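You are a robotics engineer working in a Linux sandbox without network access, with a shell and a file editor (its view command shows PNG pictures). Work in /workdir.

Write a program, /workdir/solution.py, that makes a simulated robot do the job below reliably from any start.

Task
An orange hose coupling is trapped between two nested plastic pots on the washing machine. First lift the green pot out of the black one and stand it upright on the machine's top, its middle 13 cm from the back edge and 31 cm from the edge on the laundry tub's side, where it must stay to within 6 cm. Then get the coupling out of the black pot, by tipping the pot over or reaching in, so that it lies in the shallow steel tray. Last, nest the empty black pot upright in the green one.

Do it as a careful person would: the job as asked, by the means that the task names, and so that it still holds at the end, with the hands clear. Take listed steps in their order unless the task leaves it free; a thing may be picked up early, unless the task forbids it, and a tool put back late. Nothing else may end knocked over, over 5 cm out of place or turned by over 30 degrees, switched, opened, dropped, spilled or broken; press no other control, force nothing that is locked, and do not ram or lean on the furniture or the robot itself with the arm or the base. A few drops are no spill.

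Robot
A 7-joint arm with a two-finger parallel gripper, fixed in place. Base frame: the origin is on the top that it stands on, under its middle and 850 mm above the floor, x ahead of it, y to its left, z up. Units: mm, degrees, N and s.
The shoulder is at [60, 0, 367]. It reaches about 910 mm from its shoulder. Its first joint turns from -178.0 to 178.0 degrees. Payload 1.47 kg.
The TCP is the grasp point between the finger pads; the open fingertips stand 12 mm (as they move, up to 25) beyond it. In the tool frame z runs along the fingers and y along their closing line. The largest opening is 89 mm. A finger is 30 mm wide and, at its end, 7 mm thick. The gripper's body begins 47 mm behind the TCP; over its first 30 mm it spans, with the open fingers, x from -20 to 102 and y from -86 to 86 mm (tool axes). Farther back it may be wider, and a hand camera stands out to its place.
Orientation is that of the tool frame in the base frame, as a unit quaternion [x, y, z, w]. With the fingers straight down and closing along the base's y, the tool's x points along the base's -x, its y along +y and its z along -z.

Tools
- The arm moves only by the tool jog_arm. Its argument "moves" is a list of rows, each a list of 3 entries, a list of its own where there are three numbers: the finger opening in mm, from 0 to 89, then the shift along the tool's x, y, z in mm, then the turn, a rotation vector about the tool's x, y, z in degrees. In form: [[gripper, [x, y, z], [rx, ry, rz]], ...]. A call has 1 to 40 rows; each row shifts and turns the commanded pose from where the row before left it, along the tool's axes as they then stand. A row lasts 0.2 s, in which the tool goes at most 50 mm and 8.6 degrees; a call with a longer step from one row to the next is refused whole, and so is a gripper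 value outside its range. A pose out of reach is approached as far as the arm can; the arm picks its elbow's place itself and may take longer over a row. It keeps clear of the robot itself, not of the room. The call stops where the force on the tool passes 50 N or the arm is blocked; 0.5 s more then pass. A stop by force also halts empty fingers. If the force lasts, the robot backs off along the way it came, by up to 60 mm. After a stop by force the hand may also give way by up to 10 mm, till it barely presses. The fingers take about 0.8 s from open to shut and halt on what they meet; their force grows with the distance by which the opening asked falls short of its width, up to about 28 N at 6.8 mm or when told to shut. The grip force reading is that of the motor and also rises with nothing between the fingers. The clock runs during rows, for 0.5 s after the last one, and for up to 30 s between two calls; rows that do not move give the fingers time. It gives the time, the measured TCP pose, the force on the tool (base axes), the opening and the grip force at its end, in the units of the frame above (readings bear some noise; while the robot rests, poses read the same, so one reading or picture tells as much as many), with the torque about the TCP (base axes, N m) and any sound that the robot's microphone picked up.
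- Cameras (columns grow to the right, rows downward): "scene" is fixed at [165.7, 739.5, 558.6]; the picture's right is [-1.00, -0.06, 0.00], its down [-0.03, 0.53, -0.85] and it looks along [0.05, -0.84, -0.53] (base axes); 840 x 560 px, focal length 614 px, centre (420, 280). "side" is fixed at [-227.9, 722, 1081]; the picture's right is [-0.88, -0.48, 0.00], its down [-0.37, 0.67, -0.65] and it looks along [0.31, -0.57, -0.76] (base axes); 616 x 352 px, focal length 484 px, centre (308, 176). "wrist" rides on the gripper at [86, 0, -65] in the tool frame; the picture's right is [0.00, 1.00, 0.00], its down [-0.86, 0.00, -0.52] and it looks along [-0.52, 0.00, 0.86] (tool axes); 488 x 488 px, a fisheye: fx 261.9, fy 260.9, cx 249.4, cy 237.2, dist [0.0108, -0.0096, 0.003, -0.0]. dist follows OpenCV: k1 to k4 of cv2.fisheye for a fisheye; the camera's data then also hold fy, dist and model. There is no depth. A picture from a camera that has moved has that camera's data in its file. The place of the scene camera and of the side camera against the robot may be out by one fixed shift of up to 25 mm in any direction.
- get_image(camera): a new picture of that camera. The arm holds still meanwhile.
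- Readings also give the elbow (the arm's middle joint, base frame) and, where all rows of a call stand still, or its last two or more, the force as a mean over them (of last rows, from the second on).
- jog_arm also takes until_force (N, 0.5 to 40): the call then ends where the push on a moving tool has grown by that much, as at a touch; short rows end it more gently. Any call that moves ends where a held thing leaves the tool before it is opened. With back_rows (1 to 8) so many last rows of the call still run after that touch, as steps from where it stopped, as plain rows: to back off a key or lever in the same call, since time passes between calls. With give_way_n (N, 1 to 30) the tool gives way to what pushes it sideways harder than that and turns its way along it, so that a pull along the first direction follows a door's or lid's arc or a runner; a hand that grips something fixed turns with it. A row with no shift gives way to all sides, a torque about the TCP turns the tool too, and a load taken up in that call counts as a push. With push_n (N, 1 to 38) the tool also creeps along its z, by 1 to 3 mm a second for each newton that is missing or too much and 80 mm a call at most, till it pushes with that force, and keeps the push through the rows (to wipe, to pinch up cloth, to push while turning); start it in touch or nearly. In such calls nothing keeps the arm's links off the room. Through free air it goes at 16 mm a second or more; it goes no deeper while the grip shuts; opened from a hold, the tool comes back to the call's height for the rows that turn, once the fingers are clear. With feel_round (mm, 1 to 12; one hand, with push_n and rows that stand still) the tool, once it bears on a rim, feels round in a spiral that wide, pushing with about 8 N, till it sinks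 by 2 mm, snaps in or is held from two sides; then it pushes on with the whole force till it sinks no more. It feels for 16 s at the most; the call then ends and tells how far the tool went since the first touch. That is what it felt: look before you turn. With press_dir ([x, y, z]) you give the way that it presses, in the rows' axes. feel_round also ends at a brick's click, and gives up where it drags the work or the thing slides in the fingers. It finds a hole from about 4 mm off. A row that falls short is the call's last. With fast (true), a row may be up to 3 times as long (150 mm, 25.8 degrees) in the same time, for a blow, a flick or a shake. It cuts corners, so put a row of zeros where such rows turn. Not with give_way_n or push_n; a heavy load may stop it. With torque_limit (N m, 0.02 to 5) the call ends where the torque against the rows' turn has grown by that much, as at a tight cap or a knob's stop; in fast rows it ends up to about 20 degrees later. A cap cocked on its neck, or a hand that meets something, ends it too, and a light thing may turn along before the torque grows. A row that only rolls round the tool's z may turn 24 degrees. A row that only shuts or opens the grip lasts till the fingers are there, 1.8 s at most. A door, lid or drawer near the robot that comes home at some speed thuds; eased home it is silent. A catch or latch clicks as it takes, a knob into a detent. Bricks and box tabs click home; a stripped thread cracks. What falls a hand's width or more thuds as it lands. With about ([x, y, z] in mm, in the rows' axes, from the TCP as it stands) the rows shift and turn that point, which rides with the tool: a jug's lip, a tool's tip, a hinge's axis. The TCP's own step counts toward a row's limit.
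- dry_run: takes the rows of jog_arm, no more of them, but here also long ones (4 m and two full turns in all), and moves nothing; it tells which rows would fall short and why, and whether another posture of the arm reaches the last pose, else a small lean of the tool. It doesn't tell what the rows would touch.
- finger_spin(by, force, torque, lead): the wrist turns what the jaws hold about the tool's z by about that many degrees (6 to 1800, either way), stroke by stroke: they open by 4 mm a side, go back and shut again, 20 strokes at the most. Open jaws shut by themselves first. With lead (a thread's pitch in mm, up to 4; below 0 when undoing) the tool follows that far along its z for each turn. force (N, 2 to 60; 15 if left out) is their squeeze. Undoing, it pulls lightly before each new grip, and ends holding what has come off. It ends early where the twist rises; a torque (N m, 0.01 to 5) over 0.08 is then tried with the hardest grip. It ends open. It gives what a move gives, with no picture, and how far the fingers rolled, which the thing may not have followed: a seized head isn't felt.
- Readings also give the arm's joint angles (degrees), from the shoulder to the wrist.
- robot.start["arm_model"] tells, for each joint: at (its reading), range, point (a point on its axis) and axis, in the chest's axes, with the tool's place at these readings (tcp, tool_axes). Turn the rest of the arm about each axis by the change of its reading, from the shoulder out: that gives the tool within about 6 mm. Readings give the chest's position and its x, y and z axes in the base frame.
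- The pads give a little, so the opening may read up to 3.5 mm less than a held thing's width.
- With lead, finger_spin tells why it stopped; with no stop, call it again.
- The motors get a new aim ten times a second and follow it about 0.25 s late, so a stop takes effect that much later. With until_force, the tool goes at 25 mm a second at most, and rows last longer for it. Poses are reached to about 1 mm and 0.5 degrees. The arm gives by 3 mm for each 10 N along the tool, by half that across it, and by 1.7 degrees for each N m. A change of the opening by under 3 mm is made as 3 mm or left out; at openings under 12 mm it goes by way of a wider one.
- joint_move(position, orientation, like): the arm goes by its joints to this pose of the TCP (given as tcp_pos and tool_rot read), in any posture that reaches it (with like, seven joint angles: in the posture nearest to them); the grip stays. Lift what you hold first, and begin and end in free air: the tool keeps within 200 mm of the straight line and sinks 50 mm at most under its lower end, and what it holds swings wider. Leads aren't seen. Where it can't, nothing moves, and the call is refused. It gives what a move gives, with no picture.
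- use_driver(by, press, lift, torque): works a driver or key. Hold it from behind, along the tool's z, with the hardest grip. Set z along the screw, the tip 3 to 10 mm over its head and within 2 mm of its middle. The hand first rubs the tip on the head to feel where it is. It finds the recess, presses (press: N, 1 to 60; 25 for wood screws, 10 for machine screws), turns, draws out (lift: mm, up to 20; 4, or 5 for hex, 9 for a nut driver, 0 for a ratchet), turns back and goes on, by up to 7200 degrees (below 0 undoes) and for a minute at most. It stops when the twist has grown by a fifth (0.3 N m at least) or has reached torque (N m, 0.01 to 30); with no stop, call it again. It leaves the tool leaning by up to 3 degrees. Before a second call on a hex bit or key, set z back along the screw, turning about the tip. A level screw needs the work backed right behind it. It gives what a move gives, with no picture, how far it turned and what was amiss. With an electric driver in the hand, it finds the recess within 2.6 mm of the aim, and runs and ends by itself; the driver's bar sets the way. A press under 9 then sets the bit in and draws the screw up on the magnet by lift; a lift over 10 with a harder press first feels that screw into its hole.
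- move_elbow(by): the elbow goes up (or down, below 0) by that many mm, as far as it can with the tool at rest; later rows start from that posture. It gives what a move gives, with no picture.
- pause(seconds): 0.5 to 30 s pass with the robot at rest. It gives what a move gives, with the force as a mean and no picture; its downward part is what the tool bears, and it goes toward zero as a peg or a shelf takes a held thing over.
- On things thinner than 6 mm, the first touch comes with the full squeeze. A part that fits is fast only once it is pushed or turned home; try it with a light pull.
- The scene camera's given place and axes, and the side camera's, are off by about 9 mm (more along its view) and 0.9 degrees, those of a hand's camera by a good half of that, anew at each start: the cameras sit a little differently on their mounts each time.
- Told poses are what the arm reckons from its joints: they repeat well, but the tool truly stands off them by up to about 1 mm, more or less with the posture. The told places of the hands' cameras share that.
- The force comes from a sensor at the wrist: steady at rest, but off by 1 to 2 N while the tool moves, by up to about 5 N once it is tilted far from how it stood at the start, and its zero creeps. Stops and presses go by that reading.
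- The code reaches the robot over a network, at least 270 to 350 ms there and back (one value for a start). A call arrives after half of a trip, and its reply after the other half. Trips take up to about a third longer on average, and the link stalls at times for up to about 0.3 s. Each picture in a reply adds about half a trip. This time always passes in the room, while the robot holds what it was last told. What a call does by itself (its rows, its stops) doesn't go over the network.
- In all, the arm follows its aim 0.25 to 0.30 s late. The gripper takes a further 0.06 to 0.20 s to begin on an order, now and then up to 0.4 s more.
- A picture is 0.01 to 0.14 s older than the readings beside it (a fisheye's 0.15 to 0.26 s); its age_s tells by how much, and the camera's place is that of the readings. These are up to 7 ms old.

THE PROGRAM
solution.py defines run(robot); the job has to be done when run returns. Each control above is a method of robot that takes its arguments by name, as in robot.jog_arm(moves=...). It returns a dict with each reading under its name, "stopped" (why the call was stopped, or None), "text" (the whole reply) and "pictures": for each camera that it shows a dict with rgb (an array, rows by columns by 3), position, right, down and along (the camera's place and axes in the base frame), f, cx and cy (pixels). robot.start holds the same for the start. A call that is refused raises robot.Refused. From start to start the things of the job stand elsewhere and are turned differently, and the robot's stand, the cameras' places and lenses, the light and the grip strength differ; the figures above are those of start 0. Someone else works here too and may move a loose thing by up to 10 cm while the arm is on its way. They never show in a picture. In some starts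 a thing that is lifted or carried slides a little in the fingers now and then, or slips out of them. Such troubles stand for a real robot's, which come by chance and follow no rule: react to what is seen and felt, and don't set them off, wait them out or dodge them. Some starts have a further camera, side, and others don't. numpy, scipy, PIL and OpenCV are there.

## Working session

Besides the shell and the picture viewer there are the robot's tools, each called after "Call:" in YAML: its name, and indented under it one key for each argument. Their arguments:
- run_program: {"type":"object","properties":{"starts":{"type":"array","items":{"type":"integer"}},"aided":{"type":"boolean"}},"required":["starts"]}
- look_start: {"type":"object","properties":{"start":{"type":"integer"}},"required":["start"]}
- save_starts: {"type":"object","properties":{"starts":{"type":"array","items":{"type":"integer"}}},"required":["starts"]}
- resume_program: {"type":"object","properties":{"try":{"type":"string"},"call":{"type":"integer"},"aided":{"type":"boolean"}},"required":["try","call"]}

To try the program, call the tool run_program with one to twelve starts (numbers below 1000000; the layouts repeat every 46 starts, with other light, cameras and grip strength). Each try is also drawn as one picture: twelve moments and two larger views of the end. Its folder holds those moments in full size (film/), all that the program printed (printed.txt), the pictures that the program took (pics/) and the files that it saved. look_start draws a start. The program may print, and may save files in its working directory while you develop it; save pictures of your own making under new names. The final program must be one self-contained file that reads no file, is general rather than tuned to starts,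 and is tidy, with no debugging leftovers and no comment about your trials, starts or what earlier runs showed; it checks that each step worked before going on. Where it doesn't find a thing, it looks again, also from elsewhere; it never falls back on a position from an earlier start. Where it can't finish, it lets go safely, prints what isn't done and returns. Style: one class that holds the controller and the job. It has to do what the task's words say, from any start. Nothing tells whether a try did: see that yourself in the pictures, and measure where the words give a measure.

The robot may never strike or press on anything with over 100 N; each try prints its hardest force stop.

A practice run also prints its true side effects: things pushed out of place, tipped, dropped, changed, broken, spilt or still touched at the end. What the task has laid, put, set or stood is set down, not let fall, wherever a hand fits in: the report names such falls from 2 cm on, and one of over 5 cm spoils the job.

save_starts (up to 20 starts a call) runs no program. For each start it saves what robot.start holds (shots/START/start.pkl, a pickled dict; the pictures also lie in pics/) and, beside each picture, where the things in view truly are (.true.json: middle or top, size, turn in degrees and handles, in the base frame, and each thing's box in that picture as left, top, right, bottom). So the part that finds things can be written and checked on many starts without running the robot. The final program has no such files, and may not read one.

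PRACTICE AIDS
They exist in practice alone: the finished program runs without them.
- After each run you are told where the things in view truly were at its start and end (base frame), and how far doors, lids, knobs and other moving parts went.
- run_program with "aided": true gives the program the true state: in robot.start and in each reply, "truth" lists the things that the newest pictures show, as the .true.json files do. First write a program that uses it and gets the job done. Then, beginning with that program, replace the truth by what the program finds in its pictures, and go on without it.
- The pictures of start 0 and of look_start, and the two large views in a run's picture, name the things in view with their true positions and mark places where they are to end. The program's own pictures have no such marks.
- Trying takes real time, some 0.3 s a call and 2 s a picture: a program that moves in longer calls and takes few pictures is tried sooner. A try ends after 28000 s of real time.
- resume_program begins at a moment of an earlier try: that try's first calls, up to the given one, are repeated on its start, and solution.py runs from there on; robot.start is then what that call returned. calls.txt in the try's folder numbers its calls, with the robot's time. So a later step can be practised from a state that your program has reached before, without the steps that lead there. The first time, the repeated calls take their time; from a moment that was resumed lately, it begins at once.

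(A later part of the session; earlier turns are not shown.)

```bash
cd /workdir && cut -c1-170 runs/008_start0/out.txt | head -100 | sed 's/<[a-z_]*<[a-z_]* / /'; echo; tail -14 runs/008_start3/out.txt | cut -c1-170
```

```text
6 jog arc_to [170,225,410] F[0,0,0] w88.8 [65,-46,-1,141,-1,85,1] 
8 joi swing_to [170,224,410] F[0,0,0] w88.8 [65,-46,-1,140,-1,85,1] 
9 jog set_opening [170,224,410] F[0,0,0] w88.8 [65,-46,-1,140,-1,85,1] 
10 jog arc_to [170,224,410] F[0,0,0] w88.8 [65,-46,-1,140,-1,85,1] 
PIC0 survey [(plas,[173,252,93],0),(part,[300,110,11],0),(plas,[172,252,41],0)]
16 jog arc_to [288,100,410] F[0,0,0] w88.8 [44,-48,-13,141,-9,86,12] 
PIC1 survey [(plas,[173,252,93],0),(part,[300,110,11],0),(plas,[172,252,41],0)]
23 jog arc_to<travel [155,264,329] F[0,0,0] w88.8 [51,-40,16,150,11,70,55] 
PIC2 calibrate<survey [(plas,[173,252,93],0),(part,[300,110,11],0),(plas,[172,252,41],0)]
25 jog arc_to<travel [172,255,214] F[0,0,0] w88.8 [50,-30,18,163,12,46,55] 
PIC3 calibrate<survey [(plas,[173,252,93],0),(part,[300,110,11],0),(plas,[172,252,41],0)]
29 jog arc_to<travel [189,291,224] F[0,0,0] w88.8 [55,0,11,134,0,72,0] 
PIC4 calibrate<survey [(plas,[173,252,93],0),(part,[300,110,11],0),(plas,[172,252,41],0)]
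33 jog arc_to<travel [172,256,215] F[0,0,0] w88.8 [67,-28,-1,164,0,45,-65] 
PIC5 calibrate<survey [(plas,[173,252,93],0),(part,[300,110,11],0),(plas,[172,252,41],0)]
45 jog set_opening [172,256,215] F[0,0,0] w35.5 [67,-28,-1,164,0,45,-64] 
48 jog arc_to<travel [126,274,185] F[0,0,0] w35.5 [54,-23,32,163,2,40,16] 
50 jog travel [126,274,184] F[0,0,0] w35.5 [54,-23,32,163,2,40,16] 
PIC6 pick_pot<stand_green_pot [(plas,[173,252,93],0),(part,[300,110,11],0),(plas,[172,252,41],0)]
  # see_pot green [172.4,252.9,133.0] 0.81 0.86
54 jog touch [135,270,130] F[0,0,0] w35.5 [44,-10,37,165,-11,26,25] 
56 jog set_opening<grasp [135,270,130] F[0,0,0] w9.6 [44,-10,37,165,-11,26,25] 
57 jog pick_pot<stand_green_pot [135,269,145] F[0,0,0] w9.6 [48,-14,35,165,-6,30,21] 
58 jog rise_to<travel [135,270,182] F[0,0,0] w9.6 [53,-23,31,164,1,39,14] 
65 jog arc_to<travel [292,-136,182] F[0,0,0] w9.6 [-16,-24,-9,167,-24,40,18] 
67 jog travel<carry_pot [292,-136,133] F[0,-1,0] w9.6 [-19,-12,-9,168,-31,26,24] 
PIC7 see_held_pot [(plas,[275,-174,96],1),(part,[300,110,11],0),(plas,[172,252,41],0)]
72 jog stand_pot<stand_green_pot [293,-136,104] F[0,0,0] w9.6 [-23,-3,-8,168,-42,17,33] 
75 jog touch<set_pot_down [293,-137,78] F[0,0,1] w9.6 [-24,5,-10,165,-56,12,46] stopped in row 12: the force on the tool changed by as much 
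77 jog set_opening<release [293,-137,78] F[0,0,0] w29.5 [-24,5,-10,165,-56,12,46] 
78 jog release<set_pot_down [297,-125,136] F[0,0,0] w29.5 [-19,-14,-7,169,-30,26,26] 
82 jog arc_to<travel [201,-203,151] F[0,0,0] w29.5 [-23,-27,-42,172,-33,34,-54] 
PIC8 look_down_on<search [(plas,[277,-174,41],0),(part,[300,110,11],0),(plas,[172,252,41],0)]
  # see_pot green [276.4,-173.0,81.0] 1.00 1.08
88 jog arc_to<travel [92,244,152] F[0,0,0] w29.5 [57,-27,33,173,27,33,58] 
PIC9 look_down_on<search [(plas,[277,-174,41],0),(hose,[172,252,29],0),(part,[300,110,11],0),(plas,[172,252,41],0)]
  # see_pot black [172.4,252.9,80.5] 1.00 0.70
  # see_coupling pot [172.6,252.3,28.5] stands=True 0.8
93 jog set_opening [92,244,152] F[0,0,0] w33.6 [57,-26,33,173,27,33,58] 
96 jog arc_to<travel [172,252,144] F[-1,0,0] w33.6 [53,-14,15,168,9,26,-6] 
PIC10 take_coupling [(plas,[277,-174,41],0),(hose,[172,252,29],0),(part,[300,110,11],0),(plas,[172,252,41],0)]
  # see_pot black [172.0,252.8,80.8] 0.72 0.85
  # see_coupling pot [169.6,249.0,28.5] stands=True 0.8
102 jog touch<take_coupling [172,253,63] F[0,0,0] w33.6 [55,10,7,166,-15,4,11] 
104 jog set_opening<grasp [172,253,63] F[0,0,0] w24.8 [55,10,7,166,-15,4,10] 
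106 jog take_coupling [172,252,143] F[-1,0,0] w24.8 [51,-14,18,168,10,26,-7] 
107 jog rise_to<travel [171,252,162] F[-1,0,0] w24.8 [51,-20,17,167,11,32,-8] 
110 jog arc_to<travel [235,176,162] F[0,0,0] w24.8 [44,-25,1,172,1,33,-46] 
111 jog travel [235,176,95] F[0,0,0] w24.8 [45,-4,1,173,2,11,-46] 
115 jog touch [236,177,57] F[0,0,0] w24.8 [44,10,2,171,3,-1,-48] stopped in row 17: the force on the tool changed by as much 
117 jog set_opening<release [235,177,57] F[-1,0,0] w44.4 [44,10,2,171,4,-1,-47] 
118 jog release [235,176,97] F[0,0,0] w44.4 [44,-5,1,173,2,12,-46] 
120 jog rise_to<travel [235,177,133] F[0,0,0] w44.4 [44,-17,1,174,2,24,-46] 
122 jog arc_to<travel [274,107,150] F[0,0,0] w44.4 [38,-25,-16,175,-14,30,-85] 
PIC11 look_down_on<search [(plas,[277,-174,41],0),(hose,[236,177,23],0),(part,[300,110,11],0),(plas,[172,252,41],0)]
  # see_pot None
  # see_coupling top [235.3,178.2,22.5] stands=True 0.1
127 jog set_opening [274,106,150] F[0,0,0] w44.4 [38,-25,-16,175,-14,30,-84] 
128 jog rise_to<travel [274,106,180] F[0,0,0] w44.4 [38,-34,-15,173,-13,40,-85] 
129 jog arc_to<travel [274,108,150] F[0,0,0] w44.4 [39,-25,-16,174,-13,30,-85] 
PIC12 look_down_on<search [(plas,[277,-174,41],0),(hose,[236,177,23],0),(part,[300,110,11],0),(plas,[172,252,41],0)]
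  # see_pot None
  # see_coupling top [235.5,178.1,22.5] stands=True 0.2
134 jog set_opening [274,108,150] F[0,0,0] w44.4 [38,-25,-16,174,-14,30,-85] 
135 jog rise_to<travel [275,109,180] F[0,0,0] w44.4 [38,-33,-15,173,-13,40,-85] 
136 jog arc_to<travel [275,109,151] F[0,0,0] w44.4 [39,-25,-16,174,-13,30,-85] 
PIC13 look_down_on<search [(plas,[277,-174,41],0),(hose,[236,177,23],0),(part,[300,110,11],0),(plas,[172,252,41],0)]
  # see_pot None
  # see_coupling top [235.5,178.1,22.5] stands=True 0.1
142 jog set_opening [275,108,150] F[0,0,0] w44.4 [38,-25,-16,174,-13,30,-85] 
143 jog rise_to<travel [274,108,180] F[0,0,0] w44.4 [38,-34,-15,173,-13,40,-85] 
144 jog arc_to<travel [274,108,150] F[0,0,0] w44.4 [39,-25,-16,174,-13,30,-85] 
PIC14 look_down_on<search [(plas,[277,-174,41],0),(hose,[236,177,23],0),(part,[300,110,11],0),(plas,[172,252,41],0)]
  # see_pot None
  # see_coupling top [235.2,178.1,22.5] stands=True 0.2
150 jog set_opening [274,108,150] F[0,0,0] w44.4 [39,-25,-16,174,-13,30,-85] 
151 jog rise_to<travel [275,108,180] F[0,0,0] w44.4 [38,-33,-15,173,-13,40,-85] 
152 jog arc_to<travel [275,109,150] F[0,0,0] w44.4 [39,-25,-16,174,-13,30,-85] 
PIC15 look_down_on<search [(plas,[277,-174,41],0),(hose,[236,177,23],0),(part,[300,110,11],0),(plas,[172,252,41],0)]
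  # see_pot None
  # see_coupling top [235.3,178.3,22.5] stands=True 0.1
157 jog set_opening [274,109,150] F[0,0,0] w44.4 [39,-25,-16,174,-13,30,-85] 
158 jog rise_to<travel [274,109,180] F[0,0,0] w44.4 [38,-33,-15,173,-13,40,-85] 
160 jog arc_to<travel [275,108,150] F[0,0,0] w44.4 [39,-25,-16,174,-13,30,-85] 
PIC16 look_down_on<search [(plas,[277,-174,41],0),(hose,[236,177,23],0),(part,[300,110,11],0),(plas,[172,252,41],0)]
  # see_pot None
  # see_coupling top [235.4,178.2,22.5] stands=True 0.2
165 jog set_opening [275,108,150] F[0,0,0] w44.4 [39,-25,-16,174,-13,30,-85] 
166 jog rise_to<travel [274,109,180] F[0,0,0] w44.4 [38,-33,-15,173,-13,40,-85] 
167 jog arc_to<travel [275,109,150] F[0,0,0] w44.4 [39,-25,-16,174,-13,30,-85] 
PIC17 look_down_on<search [(plas,[277,-174,41],0),(hose,[236,177,23],0),(part,[300,110,11],0),(plas,[172,252,41],0)]
  # see_pot None
  # see_coupling top [235.5,178.3,22.5] stands=True 0.1
172 jog set_opening [275,109,150] F[0,0,0] w44.4 [39,-25,-16,174,-13,30,-85] 
173 jog rise_to<travel [275,109,180] F[0,0,0] w44.4 [38,-33,-15,173,-13,40,-85] 
174 jog arc_to<travel [275,109,150] F[0,0,0] w44.4 [39,-25,-16,174,-13,30,-85] 
PIC18 look_down_on<search [(plas,[277,-174,41],0),(hose,[236,177,23],0),(part,[300,110,11],0),(plas,[172,252,41],0)]
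  # see_pot None
  # see_coupling top [235.7,178.4,22.5] stands=True 0.1
179 jog set_opening [275,109,150] F[0,0,0] w44.4 [39,-25,-16,174,-13,30,-85] 

PIC12 take_coupling<pick_from_side<lay_coupling [(plas,[304,-71,41],0),(hose,[318,251,23],0),(part,[327,101,11],0),(plas,[198,244,41],0)]
  # see_pot black [197.2,243.0,81.9] 0.97 0.76
  # see_coupling top [317.6,250.3,22.5] stands=True 0.1
148 jog touch<take_coupling<pick_from_side<lay_coupling [320,234,29] F[1,0,0] w44.4 [-3,59,2,134,-91,-49,-16] 
150 jog set_opening<grasp<take_coupling<pick_from_side [320,234,30] F[1,-1,2] w34.4 [-3,59,2,134,-91,-49,-16] 
152 jog take_coupling<pick_from_side<lay_coupling [320,234,99] F[0,0,0] w34.4 [-3,44,1,140,-97,-50,-6] 
153 jog rise_to<travel<put_in_tray<lay_coupling [320,233,179] F[0,0,0] w34.4 [0,28,0,143,-106,-54,10] 
REFUSED joint_move swing_to<travel<put_in_tray<lay_coupling it found no way there; nothing moved
163 jog touch<let_go [321,232,79] F[0,0,0] w34.4 [-4,49,2,139,-96,-50,-9] 
168 jog touch<let_go [321,230,30] F[1,0,1] w34.4 [-5,59,2,134,-92,-48,-16] stopped in row 22: the force on the tool changed by as much 
170 jog set_opening<release<let_go [321,231,30] F[1,0,0] w50.0 [-5,59,2,134,-92,-48,-16] 
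171 jog release<let_go [326,199,54] F[1,0,0] w50.0 [-6,54,-1,135,-99,-51,-11] 
174 jog rise_to<let_go [324,201,109] F[0,0,0] w50.0 [0,43,-7,140,-102,-56,-4] stopped in row 4: the arm was blocked (forearm on something 
  # mount [0.8,-1.2,-12.3,-0.2,-0.2,0.2] top ('[212.0,40.0,0.0]', np.float64(-135.0), 1.71) cpu 31
```

```bash
cd /workdir && ls -la . src dev runs && cat build.sh && cat src/a_geo.py
```

```text
.:
total 100
drwxr-xr-x  8 agent agent  4096 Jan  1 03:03 .
drwxr-xr-x 22 root  root   4096 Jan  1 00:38 ..
-rwxr-xr-x  1 agent agent   262 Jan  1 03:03 build.sh
drwxr-xr-x  2 agent agent  4096 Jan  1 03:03 dev
drwxr-xr-x  2 agent agent  4096 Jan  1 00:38 pics
drwxr-xr-x 16 agent agent  4096 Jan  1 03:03 runs
drwxr-xr-x 32 agent agent  4096 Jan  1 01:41 shots
-rw-r--r--  1 agent agent 57679 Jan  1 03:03 solution.py
drwxr-xr-x  2 agent agent  4096 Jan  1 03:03 src
drwxr-xr-x  3 agent agent  4096 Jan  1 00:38 start0
-rw-r--r--  1 agent agent   632 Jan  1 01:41 tool_list.py

dev:
total 48
drwxr-xr-x 2 agent agent 4096 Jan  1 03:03 .
drwxr-xr-x 8 agent agent 4096 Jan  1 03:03 ..
-rw-r--r-- 1 agent agent 2996 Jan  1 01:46 base.py
-rw-r--r-- 1 agent agent 6745 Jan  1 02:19 base2.py
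-rw-r--r-- 1 agent agent  327 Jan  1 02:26 brief.py
-rw-r--r-- 1 agent agent  645 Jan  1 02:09 feas.py
-rw-r--r-- 1 agent agent 2316 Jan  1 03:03 hook.py
-rw-r--r-- 1 agent agent  792 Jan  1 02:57 ld.py
-rw-r--r-- 1 agent agent  674 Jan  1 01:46 mont.py
-rw-r--r-- 1 agent agent  628 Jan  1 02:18 show.py
-rw-r--r-- 1 agent agent 1583 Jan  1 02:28 t1.py

runs:
total 64
drwxr-xr-x 16 agent agent 4096 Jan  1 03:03 .
drwxr-xr-x  8 agent agent 4096 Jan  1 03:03 ..
drwxr-xr-x  4 agent agent 4096 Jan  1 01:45 003_start4
drwxr-xr-x  4 agent agent 4096 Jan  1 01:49 004_start4
drwxr-xr-x  4 agent agent 4096 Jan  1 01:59 005_start4
drwxr-xr-x  4 agent agent 4096 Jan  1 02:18 006_start1
drwxr-xr-x  4 agent agent 4096 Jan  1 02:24 007_start0
drwxr-xr-x  4 agent agent 4096 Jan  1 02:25 007_start12
drwxr-xr-x  4 agent agent 4096 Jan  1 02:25 007_start15
drwxr-xr-x  4 agent agent 4096 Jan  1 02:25 007_start2
drwxr-xr-x  4 agent agent 4096 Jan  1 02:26 007_start3
drwxr-xr-x  4 agent agent 4096 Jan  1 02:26 007_start5
drwxr-xr-x  4 agent agent 4096 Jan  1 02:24 007_start6
drwxr-xr-x  4 agent agent 4096 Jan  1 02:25 007_start7
drwxr-xr-x  4 agent agent 4096 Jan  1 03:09 008_start0
drwxr-xr-x  4 agent agent 4096 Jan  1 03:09 008_start3

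src:
total 124
drwxr-xr-x 2 agent agent  4096 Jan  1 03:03 .
drwxr-xr-x 8 agent agent  4096 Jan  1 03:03 ..
-rw-r--r-- 1 agent agent  6816 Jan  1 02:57 a_geo.py
-rw-r--r-- 1 agent agent 16544 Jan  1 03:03 b_see.py
-rw-r--r-- 1 agent agent 32003 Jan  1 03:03 c_job.py
-rw-r--r-- 1 agent agent 55363 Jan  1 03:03 v.py
#!/bin/bash
cd /workdir
cat src/a_geo.py src/b_see.py src/c_job.py > src/v.py
if [ "$1" = final ]; then cp src/v.py solution.py; else cat src/v.py dev/hook.py $2 > solution.py; fi
python -c "import ast;ast.parse(open('solution.py').read())" && wc -l solution.py
"""Stand the green pot aside, lay the hose coupling in the tray, nest the black pot in the green one.

Lengths are in mm and angles in degrees, in the robot's base frame unless said otherwise.
A pose is a pair: the TCP's place and a matrix whose columns are the tool's axes.
"""
from itertools import product
from types import SimpleNamespace as Record

import cv2
import numpy as np
from scipy.optimize import least_squares
from scipy.spatial.transform import Rotation

UP = np.array([0.0, 0.0, 1.0])
FLAT = np.array([1.0, 1.0, 0.0])
SHOULDER = np.array([60.0, 0.0, 0.0])
AROUND = np.arange(0.0, 360.0, 3.0)

# The top's own x points away from the laundry tub and its y to the wall.
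TOP_SIZE = np.array([600.0, 550.0])
GOAL_FROM_TUB_SIDE, GOAL_FROM_BACK = 310.0, 130.0

POT_HEIGHT, RIM_OUT, RIM_IN, POT_FOOT, POT_FLOOR = 81.5, 46.4, 39.5, 28.0, 6.0
POT_TAPER, PINCH_RADIUS = 11.0, 41.5
NESTED_RIM, STACKED_RIM = 106.5, 133.5
TRAY_SIZE, TRAY_HEIGHT, TRAY_FLOOR = np.array([120.0, 90.0]), 22.0, 3.0
NUT_RADIUS, NUT_TOP = 11.5, 13.0
SPONGE_TOP = 32.0
COUPLING = np.array([(15.7, 0.5), (15.7, 17.0), (11.7, 30.0), (7.6, 46.0)])  # radius, height
COUPLING_LYING = 106.0  # its axis against the vertical when it lies on its side


# ---------------------------------------------------------------- geometry

def unit(heading):
    angle = np.radians(heading)
    return np.stack([np.cos(angle), np.sin(angle), np.zeros_like(angle)], -1)


def heading_of(vector):
    return np.degrees(np.arctan2(vector[1], vector[0]))


def bearing(point):
    return heading_of(point - SHOULDER)


def wrap(angle):
    return (angle + 180) % 360 - 180


def apart(a, b):
    return np.linalg.norm((a - b)[..., :2], axis=-1)


def first(items):
    return items[0]


def turn(vector):
    return Rotation.from_rotvec(vector, degrees=True).as_matrix()


def turn_between(start, end):
    return Rotation.from_matrix(start.T @ end).as_rotvec(degrees=True)


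def frame(yaw):
    return turn(yaw * UP)


def down(heading, tilt=0.0, lean=0.0):
    """Tool axes with the fingers down and the camera toward the heading; tilt swings the fingers that way."""
    return frame(heading) @ np.diag([1, -1, -1]) @ turn([0, tilt, 0]) @ turn([lean, 0, 0])


def righting(axis):
    """The shortest turn that brings an axis upright."""
    return Rotation.align_vectors([UP], [axis])[0].as_matrix()


def tilt_of(axis):
    return np.degrees(np.arccos(np.clip(axis[2], -1, 1)))


def leaning(heading, tilt):
    return unit(heading) * np.sin(np.radians(tilt)) + UP * np.cos(np.radians(tilt))


def circle(axis, headings=AROUND):
    """Unit vectors all round an axis."""
    one = np.cross(axis, np.eye(3)[np.abs(axis).argmin()])
    one /= np.linalg.norm(one)
    return unit(headings)[:, :2] @ [one, np.cross(axis, one)]


def rectangle(size, yaw, spacing):
    """Points round a centred rectangle, and the headings of its outward normals."""
    points, normals = [], []
    for side in range(4):
        out, run = size[side % 2] / 2, size[1 - side % 2] / 2
        along = np.arange(-run + spacing / 2, run, spacing)
        points.append(out * unit(yaw + 90 * side) + along[:, None] * unit(yaw + 90 * side + 90))
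        normals.append(np.full(len(along), yaw + 90.0 * side))
    return np.concatenate(points), np.concatenate(normals)


def block(centre, heights, size=(0, 0), yaw=0.0, radius=0.0):
    """An upright obstacle: a box, widened all round by a radius."""
    return Record(centre=np.array(centre, float) * FLAT, heights=heights, half=np.divide(size, 2),
                  axes=frame(yaw), radius=radius)


def gap_to(obstacle, points):
    beyond = np.maximum(np.abs((points - obstacle.centre) @ obstacle.axes)[..., :2] - obstacle.half, 0)
    side = np.linalg.norm(beyond, axis=-1) - obstacle.radius
    height = np.maximum(obstacle.heights[0] - points[..., 2], points[..., 2] - obstacle.heights[1])
    return np.hypot(np.maximum(side, 0), np.maximum(height, 0)) + np.minimum(np.maximum(side, height), 0)


def pot_points(rim, axis):
    ring = circle(axis, AROUND[::5])
    return np.r_[rim + RIM_OUT * ring, rim - 14 * axis + RIM_OUT * ring, rim - POT_HEIGHT * axis + POT_FOOT * ring]


def coupling_points(foot, axis):
    ring = circle(axis, AROUND[::5])
    return np.concatenate([foot + height * axis + radius * ring for radius, height in COUPLING])


def finger_reach(opening):
    """How far the fingertips stand beyond the TCP."""
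    return 25 - 13 * (opening / 89) ** 2


def finger_points(opening, side):
    half, tip = opening / 2, finger_reach(opening)
    outline = [(half, tip), (half + 7, tip), (half + 10, tip - 20), (half, tip - 40), (half + 16, tip - 40),
               (half + 25, tip - 55), (half + 42, tip - 80)]
    return np.array([(x, side * y, z) for x in (-15, 0, 15) for y, z in outline])


def hand_points(pose, opening):
    """Points on the fingers, camera, body and wrist."""
    camera = list(product((50, 76, 102), (-24, 0, 24), (-47, -100)))
    body = [(*(radius * unit(a))[:2], z) for a in np.arange(0.0, 360, 30)
            for radius, z in ((30, -60), (50, -90), (55, -130), (55, -180), (55, -240), (55, -300))]
    return pose[0] + np.r_[finger_points(opening, -1), finger_points(opening, 1), camera, body] @ pose[1].T


def shifted(pose, shift):
    return pose[0] + shift, pose[1]


def arm_pose(model, joints):
    """The tool's pose at these joint angles, with a point on each joint's axis and that axis (chest frame)."""
    axes, shift, points, directions = np.eye(3), np.zeros(3), [], []
    for at, point, axis, angle in zip(model["at"], np.array(model["point"]), np.array(model["axis"]), joints):
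        points.append(axes @ point + shift)
        directions.append(axes @ axis)
        axes = axes @ turn(axis / np.linalg.norm(axis) * (angle - at))
        shift = points[-1] - axes @ point
    return axes @ model["tcp"] + shift, axes @ np.transpose(model["tool_axes"]), np.array(points), np.array(directions)


def solve_arm(model, position, axes, guess):
    """Joint angles near the guess for a pose (chest frame), with the elbow in the arm's plane; or None."""
    joints, moving = np.array(guess, float), [0, 1, 3, 4, 5, 6]
    for _ in range(30):
        tcp, tool, points, directions = arm_pose(model, joints)
        error = np.r_[position - tcp, 300 * np.radians(tool @ turn_between(tool, axes))]
        if np.abs(error).max() < 0.5:
            return joints
        slopes = np.c_[np.cross(directions, tcp - points), 300 * directions][moving]
        step = np.degrees(np.linalg.solve(slopes @ slopes.T + 100 * np.eye(6), slopes @ error))
        joints[moving] += step / max(1, np.abs(step).max() / 15)
    return None


STAND = [block((0, 44, 0), (0, 100), (276, 348)), block(SHOULDER, (0, 440), radius=70),
         block((-110, 170, 0), (0, 1200), radius=45)]
```

```bash
cd /workdir && cat src/b_see.py
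```

```text
# ---------------------------------------------------------------- pictures

def make_view(picture):
    """A white-balanced picture with its camera; 'free' marks the pixels that show the room."""
    rgb = picture["rgb"].astype(np.float32)
    pale, unclipped = rgb.min(2), rgb.max(2) < 245
    white = np.median(rgb[unclipped & (pale >= np.percentile(pale[unclipped], 88))], 0)
    return Record(rgb=rgb / white, free=np.ones(rgb.shape[:2], np.float32), dist=picture.get("dist"),
                  position=np.array(picture["position"], float),
                  axes=np.c_[picture["right"], picture["down"], picture["along"]],
                  focal=np.array([picture["f"], picture.get("fy", picture["f"])]),
                  centre=np.array([picture["cx"], picture["cy"]]))


def remounted(view, mount):
    """The view with its camera shifted and turned on its mount."""
    return Record(**{**vars(view), "position": view.position + view.axes @ mount[:3],
                     "axes": view.axes @ turn(mount[3:])})


def project(view, points):
    q = (points - view.position) @ view.axes
    if view.dist is None:
        return view.centre + view.focal * q[..., :2] / np.maximum(q[..., 2:], 1.0)
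    across = np.hypot(q[..., 0], q[..., 1]) + 1e-9
    angle = np.arctan2(across, q[..., 2])
    bent = angle * np.polyval([*view.dist[::-1], 1.0], angle * angle)
    return view.centre + view.focal * q[..., :2] * (bent / across)[..., None]


def onto_plane(view, pixel, z):
    """Roughly where a fisheye pixel's ray meets the level plane at height z."""
    offset = (pixel - view.centre) / view.focal
    angle = np.linalg.norm(offset) + 1e-9
    ray = view.axes @ np.r_[offset * np.sin(angle) / angle, np.cos(angle)]
    return view.position + ray * (z - view.position[2]) / min(ray[2], -0.05)


def sample(image, pixels):
    return cv2.remap(image, pixels.astype(np.float32), None, cv2.INTER_LINEAR)


def silhouette(view, points):
    """A mask of the pixels covered by the convex hull of the points."""
    return cv2.fillConvexPoly(np.zeros_like(view.free), cv2.convexHull(np.int32(project(view, points))), 1)


def without(view, points):
    return Record(**{**vars(view), "free": view.free * (1 - cv2.dilate(silhouette(view, points), np.ones((5, 5))))})


def without_hand(view, pose, opening):
    rows, cols = np.indices(view.free.shape)
    off_axis = np.hypot(cols - view.centre[0], rows - view.centre[1]) / view.focal[0]
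    view.free = np.float32((off_axis < 1.08) & (rows < view.centre[1] + 0.56 * view.focal[1]))
    for side in (-1, 1):
        finger = finger_points(opening, side)
        for part in (finger[finger[:, 2] > -30], finger[finger[:, 2] < -10]):
            view = without(view, pose[0] + part @ pose[1].T)
    return view


def greenness(rgb):
    r, g, b = np.moveaxis(rgb, -1, 0)
    return np.clip((g - np.maximum(r, b)) / (g + 0.05) / 0.2, 0, 1)


def blackness(rgb):
    return np.clip((0.5 - rgb.max(-1)) / 0.2, 0, 1) * (1 - greenness(rgb))


def whiteness(rgb):
    value = rgb.max(-1)
    return np.clip((value - 0.25) / 0.4, 0, 1) * np.clip((rgb.min(-1) / (value + 0.03) - 0.55) / 0.3, 0, 1)


def brickness(rgb):
    return np.clip((rgb[..., 0] - rgb[..., 1]) / (rgb.max(-1) + 0.05) / 0.1 - 1, 0, 1)


POT_TINT = {"green": greenness, "black": blackness}


def plan_view(view, middle, z, half, step):
    """The picture as laid on the level plane at height z, with the lie of its edges."""
    span = np.arange(-half, half + step / 2, step)
    points = np.stack([*np.meshgrid(middle[0] + span, middle[1] + span), np.full((len(span),) * 2, z)], -1)
    pixels = project(view, points)
    rgb = sample(view.rgb, pixels)
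    seen = cv2.erode(np.float32(sample(view.free, pixels) > 0.99), np.ones((3, 3)))
    smooth = cv2.GaussianBlur(np.sqrt(rgb + 0.02), (0, 0), 0.8)
    gx, gy = (cv2.Sobel(smooth, cv2.CV_32F, *order, scale=1 / 8) for order in ((1, 0), (0, 1)))
    weight = seen / ((gx * gx + gy * gy).sum(2) + 0.012 ** 2)
    return Record(points=points, step=step, rgb=rgb, seen=seen,
                  edges=np.array([(gx * gx - gy * gy).sum(2), (2 * gx * gy).sum(2)]) * weight)


def mean_along(plan, image, offsets, weights=1.0):
    """For each place of the plan, the weighted mean of the image at these offsets from it."""
    cells = np.rint(offsets[:, :2] / plan.step).astype(int)
    n = np.abs(cells).max()
    kernel = np.zeros((2 * n + 1,) * 2, np.float32)
    np.add.at(kernel, (cells[:, 1] + n, cells[:, 0] + n), weights / len(cells))
    return cv2.filter2D(np.float32(image), -1, kernel, borderType=cv2.BORDER_CONSTANT)


def outline_score(plan, offsets, normals):
    """How well the edges follow an outline, given by its points and the headings of its normals."""
    return sum(mean_along(plan, plan.edges[i], offsets, unit(2 * normals)[:, i]) for i in (0, 1))


def peak(plan, score):
    index = np.unravel_index(np.argmax(score), score.shape)
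    return float(score[index]), plan.points[index].copy()


# ---------------------------------------------------------------- finding the pots

def spot_rim(view, colour, middle, z, half):
    """Best match for the rim of an upright pot at height z: its score and the rim's centre."""
    plan = plan_view(view, middle, z, half + 56, 2.0)
    ring = unit(AROUND)
    tint = POT_TINT[colour](plan.rgb) * plan.seen
    seen = np.maximum(mean_along(plan, plan.seen, 43 * ring), 0.6)
    inside = np.minimum(mean_along(plan, tint, 43 * ring), mean_along(plan, tint, 35 * ring)) / seen
    outside = mean_along(plan, tint, 55 * ring) / seen
    edges = sum(outline_score(plan, radius * ring, AROUND) for radius in (RIM_OUT, RIM_IN)) / (2 * seen)
    return peak(plan, np.clip(inside - 0.5 * outside, 0, 1) * (edges + 0.2))


def rim_edges(view, centre, axis, reach):
    """Rays (camera axes) to those edges of a rim that stand against something behind, and their radii."""
    ring = circle(axis)
    radii = np.where(ring @ (view.position - centre) < RIM_OUT, RIM_OUT, RIM_IN)
    points = centre + (radii[:, None] + np.arange(-reach - 0.5, reach + 0.6, 0.25))[..., None] * ring[:, None]
    pixels = project(view, points)
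    profile = sample(cv2.GaussianBlur(np.sqrt(view.rgb + 0.02), (0, 0), 0.7), pixels)
    slope = np.linalg.norm(profile[:, 4:] - profile[:, :-4], axis=2)
    best = slope.argmax(1)
    good = (sample(view.free, pixels).min(1) > 0.99) & (slope.max(1) > 0.02) & (best > 0) & (best < slope.shape[1] - 1)
    return (points[np.arange(len(ring)), best + 2][good] - view.position) @ view.axes, radii[good]


def rim_misfit(view, edges, centre, axis):
    rays = edges[0] @ view.axes.T
    hits = view.position + rays * (((centre - view.position) @ axis) / (rays @ axis))[:, None]
    return np.linalg.norm(hits - centre, axis=1) - edges[1]


def refine_rim(view, pose, guess, leeway):
    """Fit the numbers that give a rim's pose(centre, axis) to its edges; share is how much of the rim bears it out."""
    for reach in (3.5, 2.5, 2.0):
        edges = rim_edges(view, *pose(guess), reach)
        fit = least_squares(lambda x: np.r_[x / leeway, rim_misfit(view, edges, *pose(x))],
                            guess, loss="cauchy", f_scale=0.5)
        guess = fit.x
    centre, axis = pose(guess)
    return Record(centre=centre, axis=axis, share=np.sum(np.abs(fit.fun[len(guess):]) < 0.9) / len(AROUND))


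def find_rim(view, colour, middle, half, heights):
    """The rim of an upright pot, its height told by its size; or None."""
    score, centre = max((spot_rim(view, colour, middle, z, half) for z in heights), key=first)
    if score < 0.3:
        return None
    rims = []
    for point in view.position + (centre - view.position) * np.arange(0.88, 1.13, 0.04)[:, None]:
        score, centre = spot_rim(view, colour, point, point[2], 8)
        rim = refine_rim(view, lambda x: (centre + x, UP), np.zeros(3), 20)
        rim.score = score
        rims.append(rim)
    rim = max(rims, key=lambda r: r.share + 0.3 * r.score)
    return rim if rim.share > 0.35 and rim.score > 0.3 else None


def fit_mount(views, centres):
    """The hand camera's true seat (shift, turn) from views of the stacked pot; also its rim and the worst view's share."""
    start = np.r_[np.median(centres, 0)[:2], STACKED_RIM]
    edges = [rim_edges(view, centre, UP, 2.0) for view, centre in zip(views, centres)]

    def misfits(x):
        return [rim_misfit(remounted(view, x[:6]), e, start + x[6:], UP) for view, e in zip(views, edges)]

    def residuals(x):
        return np.r_[np.concatenate(misfits(x)) / 3, x[:6] / [16, 16, 16, 1.6, 1.6, 1.6], x[8] / 4]

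    x = least_squares(residuals, np.zeros(9), loss="soft_l1", f_scale=0.3).x
    edges = [rim_edges(remounted(view, x[:6]), start + x[6:], UP, 3.0) for view in views]
    x = least_squares(residuals, x, loss="cauchy", f_scale=0.25).x
    return x[:6], start + x[6:], min(np.sum(np.abs(m) < 1.0) for m in misfits(x)) / len(AROUND)


def fit_held_pot(view, tool, centre, axis):
    """The rim of the pot in the fingers, which may have slid or swung about the pinch."""
    pinch = centre - PINCH_RADIUS * np.cross(tool[:, 0], axis)

    def pose(x):
        swing = turn(tool @ x[2:])
        return pinch + tool @ [x[0], 0, x[1]] + swing @ (centre - pinch), swing @ axis

    fits = [refine_rim(view, pose, np.array([0, slide, 0, swing, 0.0]), np.array([4, 10, 4, 10, 2]))
            for slide, swing in product((0, 6, 12), (0, -12, 12))]
    fits[0].share += 0.05
    return max(fits, key=lambda rim: rim.share)


# ---------------------------------------------------------------- finding the top, tray, nuts and sponge

def find_top(views):
    """The machine's top: its middle and its yaw, told by the brick wall behind it; or None."""
    plans = [plan_view(view, np.zeros(3), 0.0, 680, 4.0) for view in views]
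    cover = np.maximum(sum(plan.seen for plan in plans), 1)

    def merged(measure):
        return sum(measure(plan) * plan.seen for plan in plans) / cover

    white, brick = merged(lambda p: whiteness(p.rgb)), merged(lambda p: brickness(p.rgb))
    plan = Record(points=plans[0].points, step=plans[0].step, edges=merged(lambda p: p.edges))
    behind = np.array(list(product(range(-240, 241, 12), range(305, 390, 12), [0.0])))

    def match(yaw):
        points, normals = rectangle(TOP_SIZE, yaw, plan.step)
        step = 10 * unit(normals)
        contrast = mean_along(plan, white, np.r_[points - step, points + step], np.repeat([2, -2], len(points)))
        area = mean_along(plan, white, np.concatenate([points * k for k in (0.4, 0.6, 0.75, 0.9)]))
        wall = mean_along(plan, brick, behind @ frame(yaw).T)
        bears_robot = np.all(np.abs(plan.points @ frame(yaw))[..., :2] < TOP_SIZE / 2 - 50, 2)
        score = (outline_score(plan, points, normals) + contrast + area) * np.clip(2 * wall, 0, 1) * bears_robot
        return *peak(plan, score), yaw

    yaw = max(map(match, np.arange(-180, 180, 4.0)), key=first)[2]
    score, centre, yaw = max(map(match, yaw + np.arange(-3, 3.1)), key=first)
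    return Record(centre=centre, yaw=yaw, axes=frame(yaw), score=score) if score > 1.1 else None


def find_tray(view, middle, half):
    """The tray's middle and the heading of its long side, or None."""
    def match(plan, yaw):
        points, normals = rectangle(TRAY_SIZE - 1, yaw, plan.step)
        sides = [outline_score(plan, points[normals == n], normals[normals == n]) for n in np.unique(normals)]
        not_sponge = 1 - mean_along(plan, greenness(plan.rgb), 0.5 * points)
        return *peak(plan, (0.7 * np.mean(sides, 0) + 0.3 * np.min(sides, 0)) * not_sponge), yaw

    coarse = plan_view(view, middle, TRAY_HEIGHT, half + 76, 2.5)
    _, centre, yaw = max((match(coarse, yaw) for yaw in np.arange(0, 180, 4.0)), key=first)
    fine = plan_view(view, centre, TRAY_HEIGHT, 84, 1.0)
    score, centre, yaw = max((match(fine, yaw + change) for change in np.arange(-4, 4.1)), key=first)
    return Record(centre=centre * FLAT, yaw=yaw, score=score) if score > 0.5 else None


def within_tray(tray, points):
    """How far inside the tray's walls the points lie."""
    return np.min(TRAY_SIZE / 2 - 1.5 - np.abs((points - tray.centre) @ frame(tray.yaw))[..., :2], -1)


def find_nuts(view, tray):
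    """The middles of the nuts in the tray."""
    plan = plan_view(view, tray.centre, NUT_TOP, 85, 1.0)
    flats, bore = (np.max([outline_score(plan, radius * unit(AROUND), AROUND) for radius in radii], 0)
                   for radii in ((10, 11), (5, 6)))
    from_walls = TRAY_SIZE / 2 - np.abs((plan.points - tray.centre) @ frame(tray.yaw))[..., :2]
    score = np.minimum(flats, bore) * (from_walls.min(2) > 10) * (from_walls.max(2) > 20)
    nuts = []
    while score.max() > 0.35:
        nuts.append(peak(plan, score)[1] * FLAT)
        score[apart(plan.points, nuts[-1]) < 25] = 0
    return nuts


def find_sponge(view, top):
    """The sponge as an obstacle, or None; a green pot must be masked in the view."""
    plan = plan_view(view, top.centre, SPONGE_TOP, 400, 2.0)
    patch = cv2.morphologyEx(np.uint8(greenness(plan.rgb) * plan.seen > 0.5), cv2.MORPH_OPEN, np.ones((5, 5)))
    for contour in cv2.findContours(patch, cv2.RETR_EXTERNAL, cv2.CHAIN_APPROX_SIMPLE)[0]:
        middle, size, yaw = cv2.minAreaRect(contour)
        size, centre = np.multiply(size, plan.step), plan.points[0, 0] + np.r_[middle, 0] * plan.step
        if np.allclose(sorted(size), (60, 90), atol=15) and within_top(top, centre) > -20:
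            return block(centre, (0, SPONGE_TOP), size, yaw, radius=4)
    return None


def within_top(top, points):
    """How far inside the edges of the machine's top the points lie."""
    return np.min(TOP_SIZE / 2 - np.abs((points - top.centre) @ top.axes)[..., :2], -1)


# ---------------------------------------------------------------- finding the coupling

def orange_outline(view, region):
    """Outline pixels of the strongest orange patch in front of the region's points, or None."""
    smooth = cv2.GaussianBlur(view.rgb, (0, 0), 0.7)
    orange = smooth[..., 0] - 1.3 * smooth[..., 1]
    strength = cv2.blur(orange, (5, 5))
    pure = cv2.blur(smooth[..., 0] - 1.9 * smooth[..., 1], (5, 5)) * silhouette(view, region)
    seed = np.unravel_index(pure.argmax(), pure.shape)
    if pure[seed] < 0.06 or strength[seed] < 0.15:
        return None
    nearby = strength[max(seed[0] - 20, 0):seed[0] + 21, max(seed[1] - 20, 0):seed[1] + 21]
    patch = cv2.morphologyEx(np.uint8(orange > 0.28 * nearby.max()), cv2.MORPH_OPEN, np.ones((3, 3)))
    labels = cv2.connectedComponents(cv2.dilate(patch, np.ones((3, 3))))[1]
    rows, cols = np.nonzero((labels == labels[seed]) & (patch > 0))
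    return cv2.convexHull(np.c_[cols, rows].astype(np.float32))[:, 0] if len(rows) > 15 else None


def coupling_misfit(view, outline, foot, axis):
    """How far the coupling in this pose stands out beyond the outline, all round it."""
    ways = unit(AROUND[::5])[:, :2].T
    drawn = project(view, coupling_points(foot, axis))
    scale = np.linalg.norm(foot + 20 * axis - view.position) / view.focal[0]
    return ((drawn @ ways).max(0) - (outline @ ways).max(0) - 0.3) * scale


def fit_coupling(view, outline, floor):
    """The pose of a coupling that stands or lies on a floor."""
    middle = onto_plane(view, (outline.min(0) + outline.max(0)) / 2, floor + 17)

    def fit(heading, tilt):
        def pose(x):
            foot, axis = x * FLAT, leaning(x[2], tilt)
            return foot + (floor - coupling_points(foot, axis)[:, 2].min()) * UP, axis

        guess = np.r_[(middle - 20 * leaning(heading, tilt))[:2], heading + 360]
        result = least_squares(lambda x: coupling_misfit(view, outline, *pose(x)), guess, loss="soft_l1", f_scale=0.7)
        foot, axis = pose(result.x)
        return Record(foot=foot, axis=axis, centre=foot + 20 * axis, misfit=np.abs(result.fun).mean())

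    return min([fit(0, 0)] + [fit(h, COUPLING_LYING) for h in range(0, 360, 90)], key=lambda f: f.misfit)


def fit_held_coupling(view, outline, tool, foot, axis):
    """The pose of the coupling in the fingers, which may have slid or swung from where it was."""
    def pose(x):
        swung = turn(tool @ [x[3], x[4], 0]) @ axis
        return foot + 20 * (axis - swung) + tool @ x[:3], swung

    fit = least_squares(lambda x: np.r_[coupling_misfit(view, outline, *pose(x)), x / [2, 1, 6, 2, 3]],
                        np.zeros(5), loss="soft_l1", f_scale=0.7)
    foot, axis = pose(fit.x)
    return Record(foot=foot, axis=axis, misfit=np.abs(fit.fun[:-5]).mean())
```

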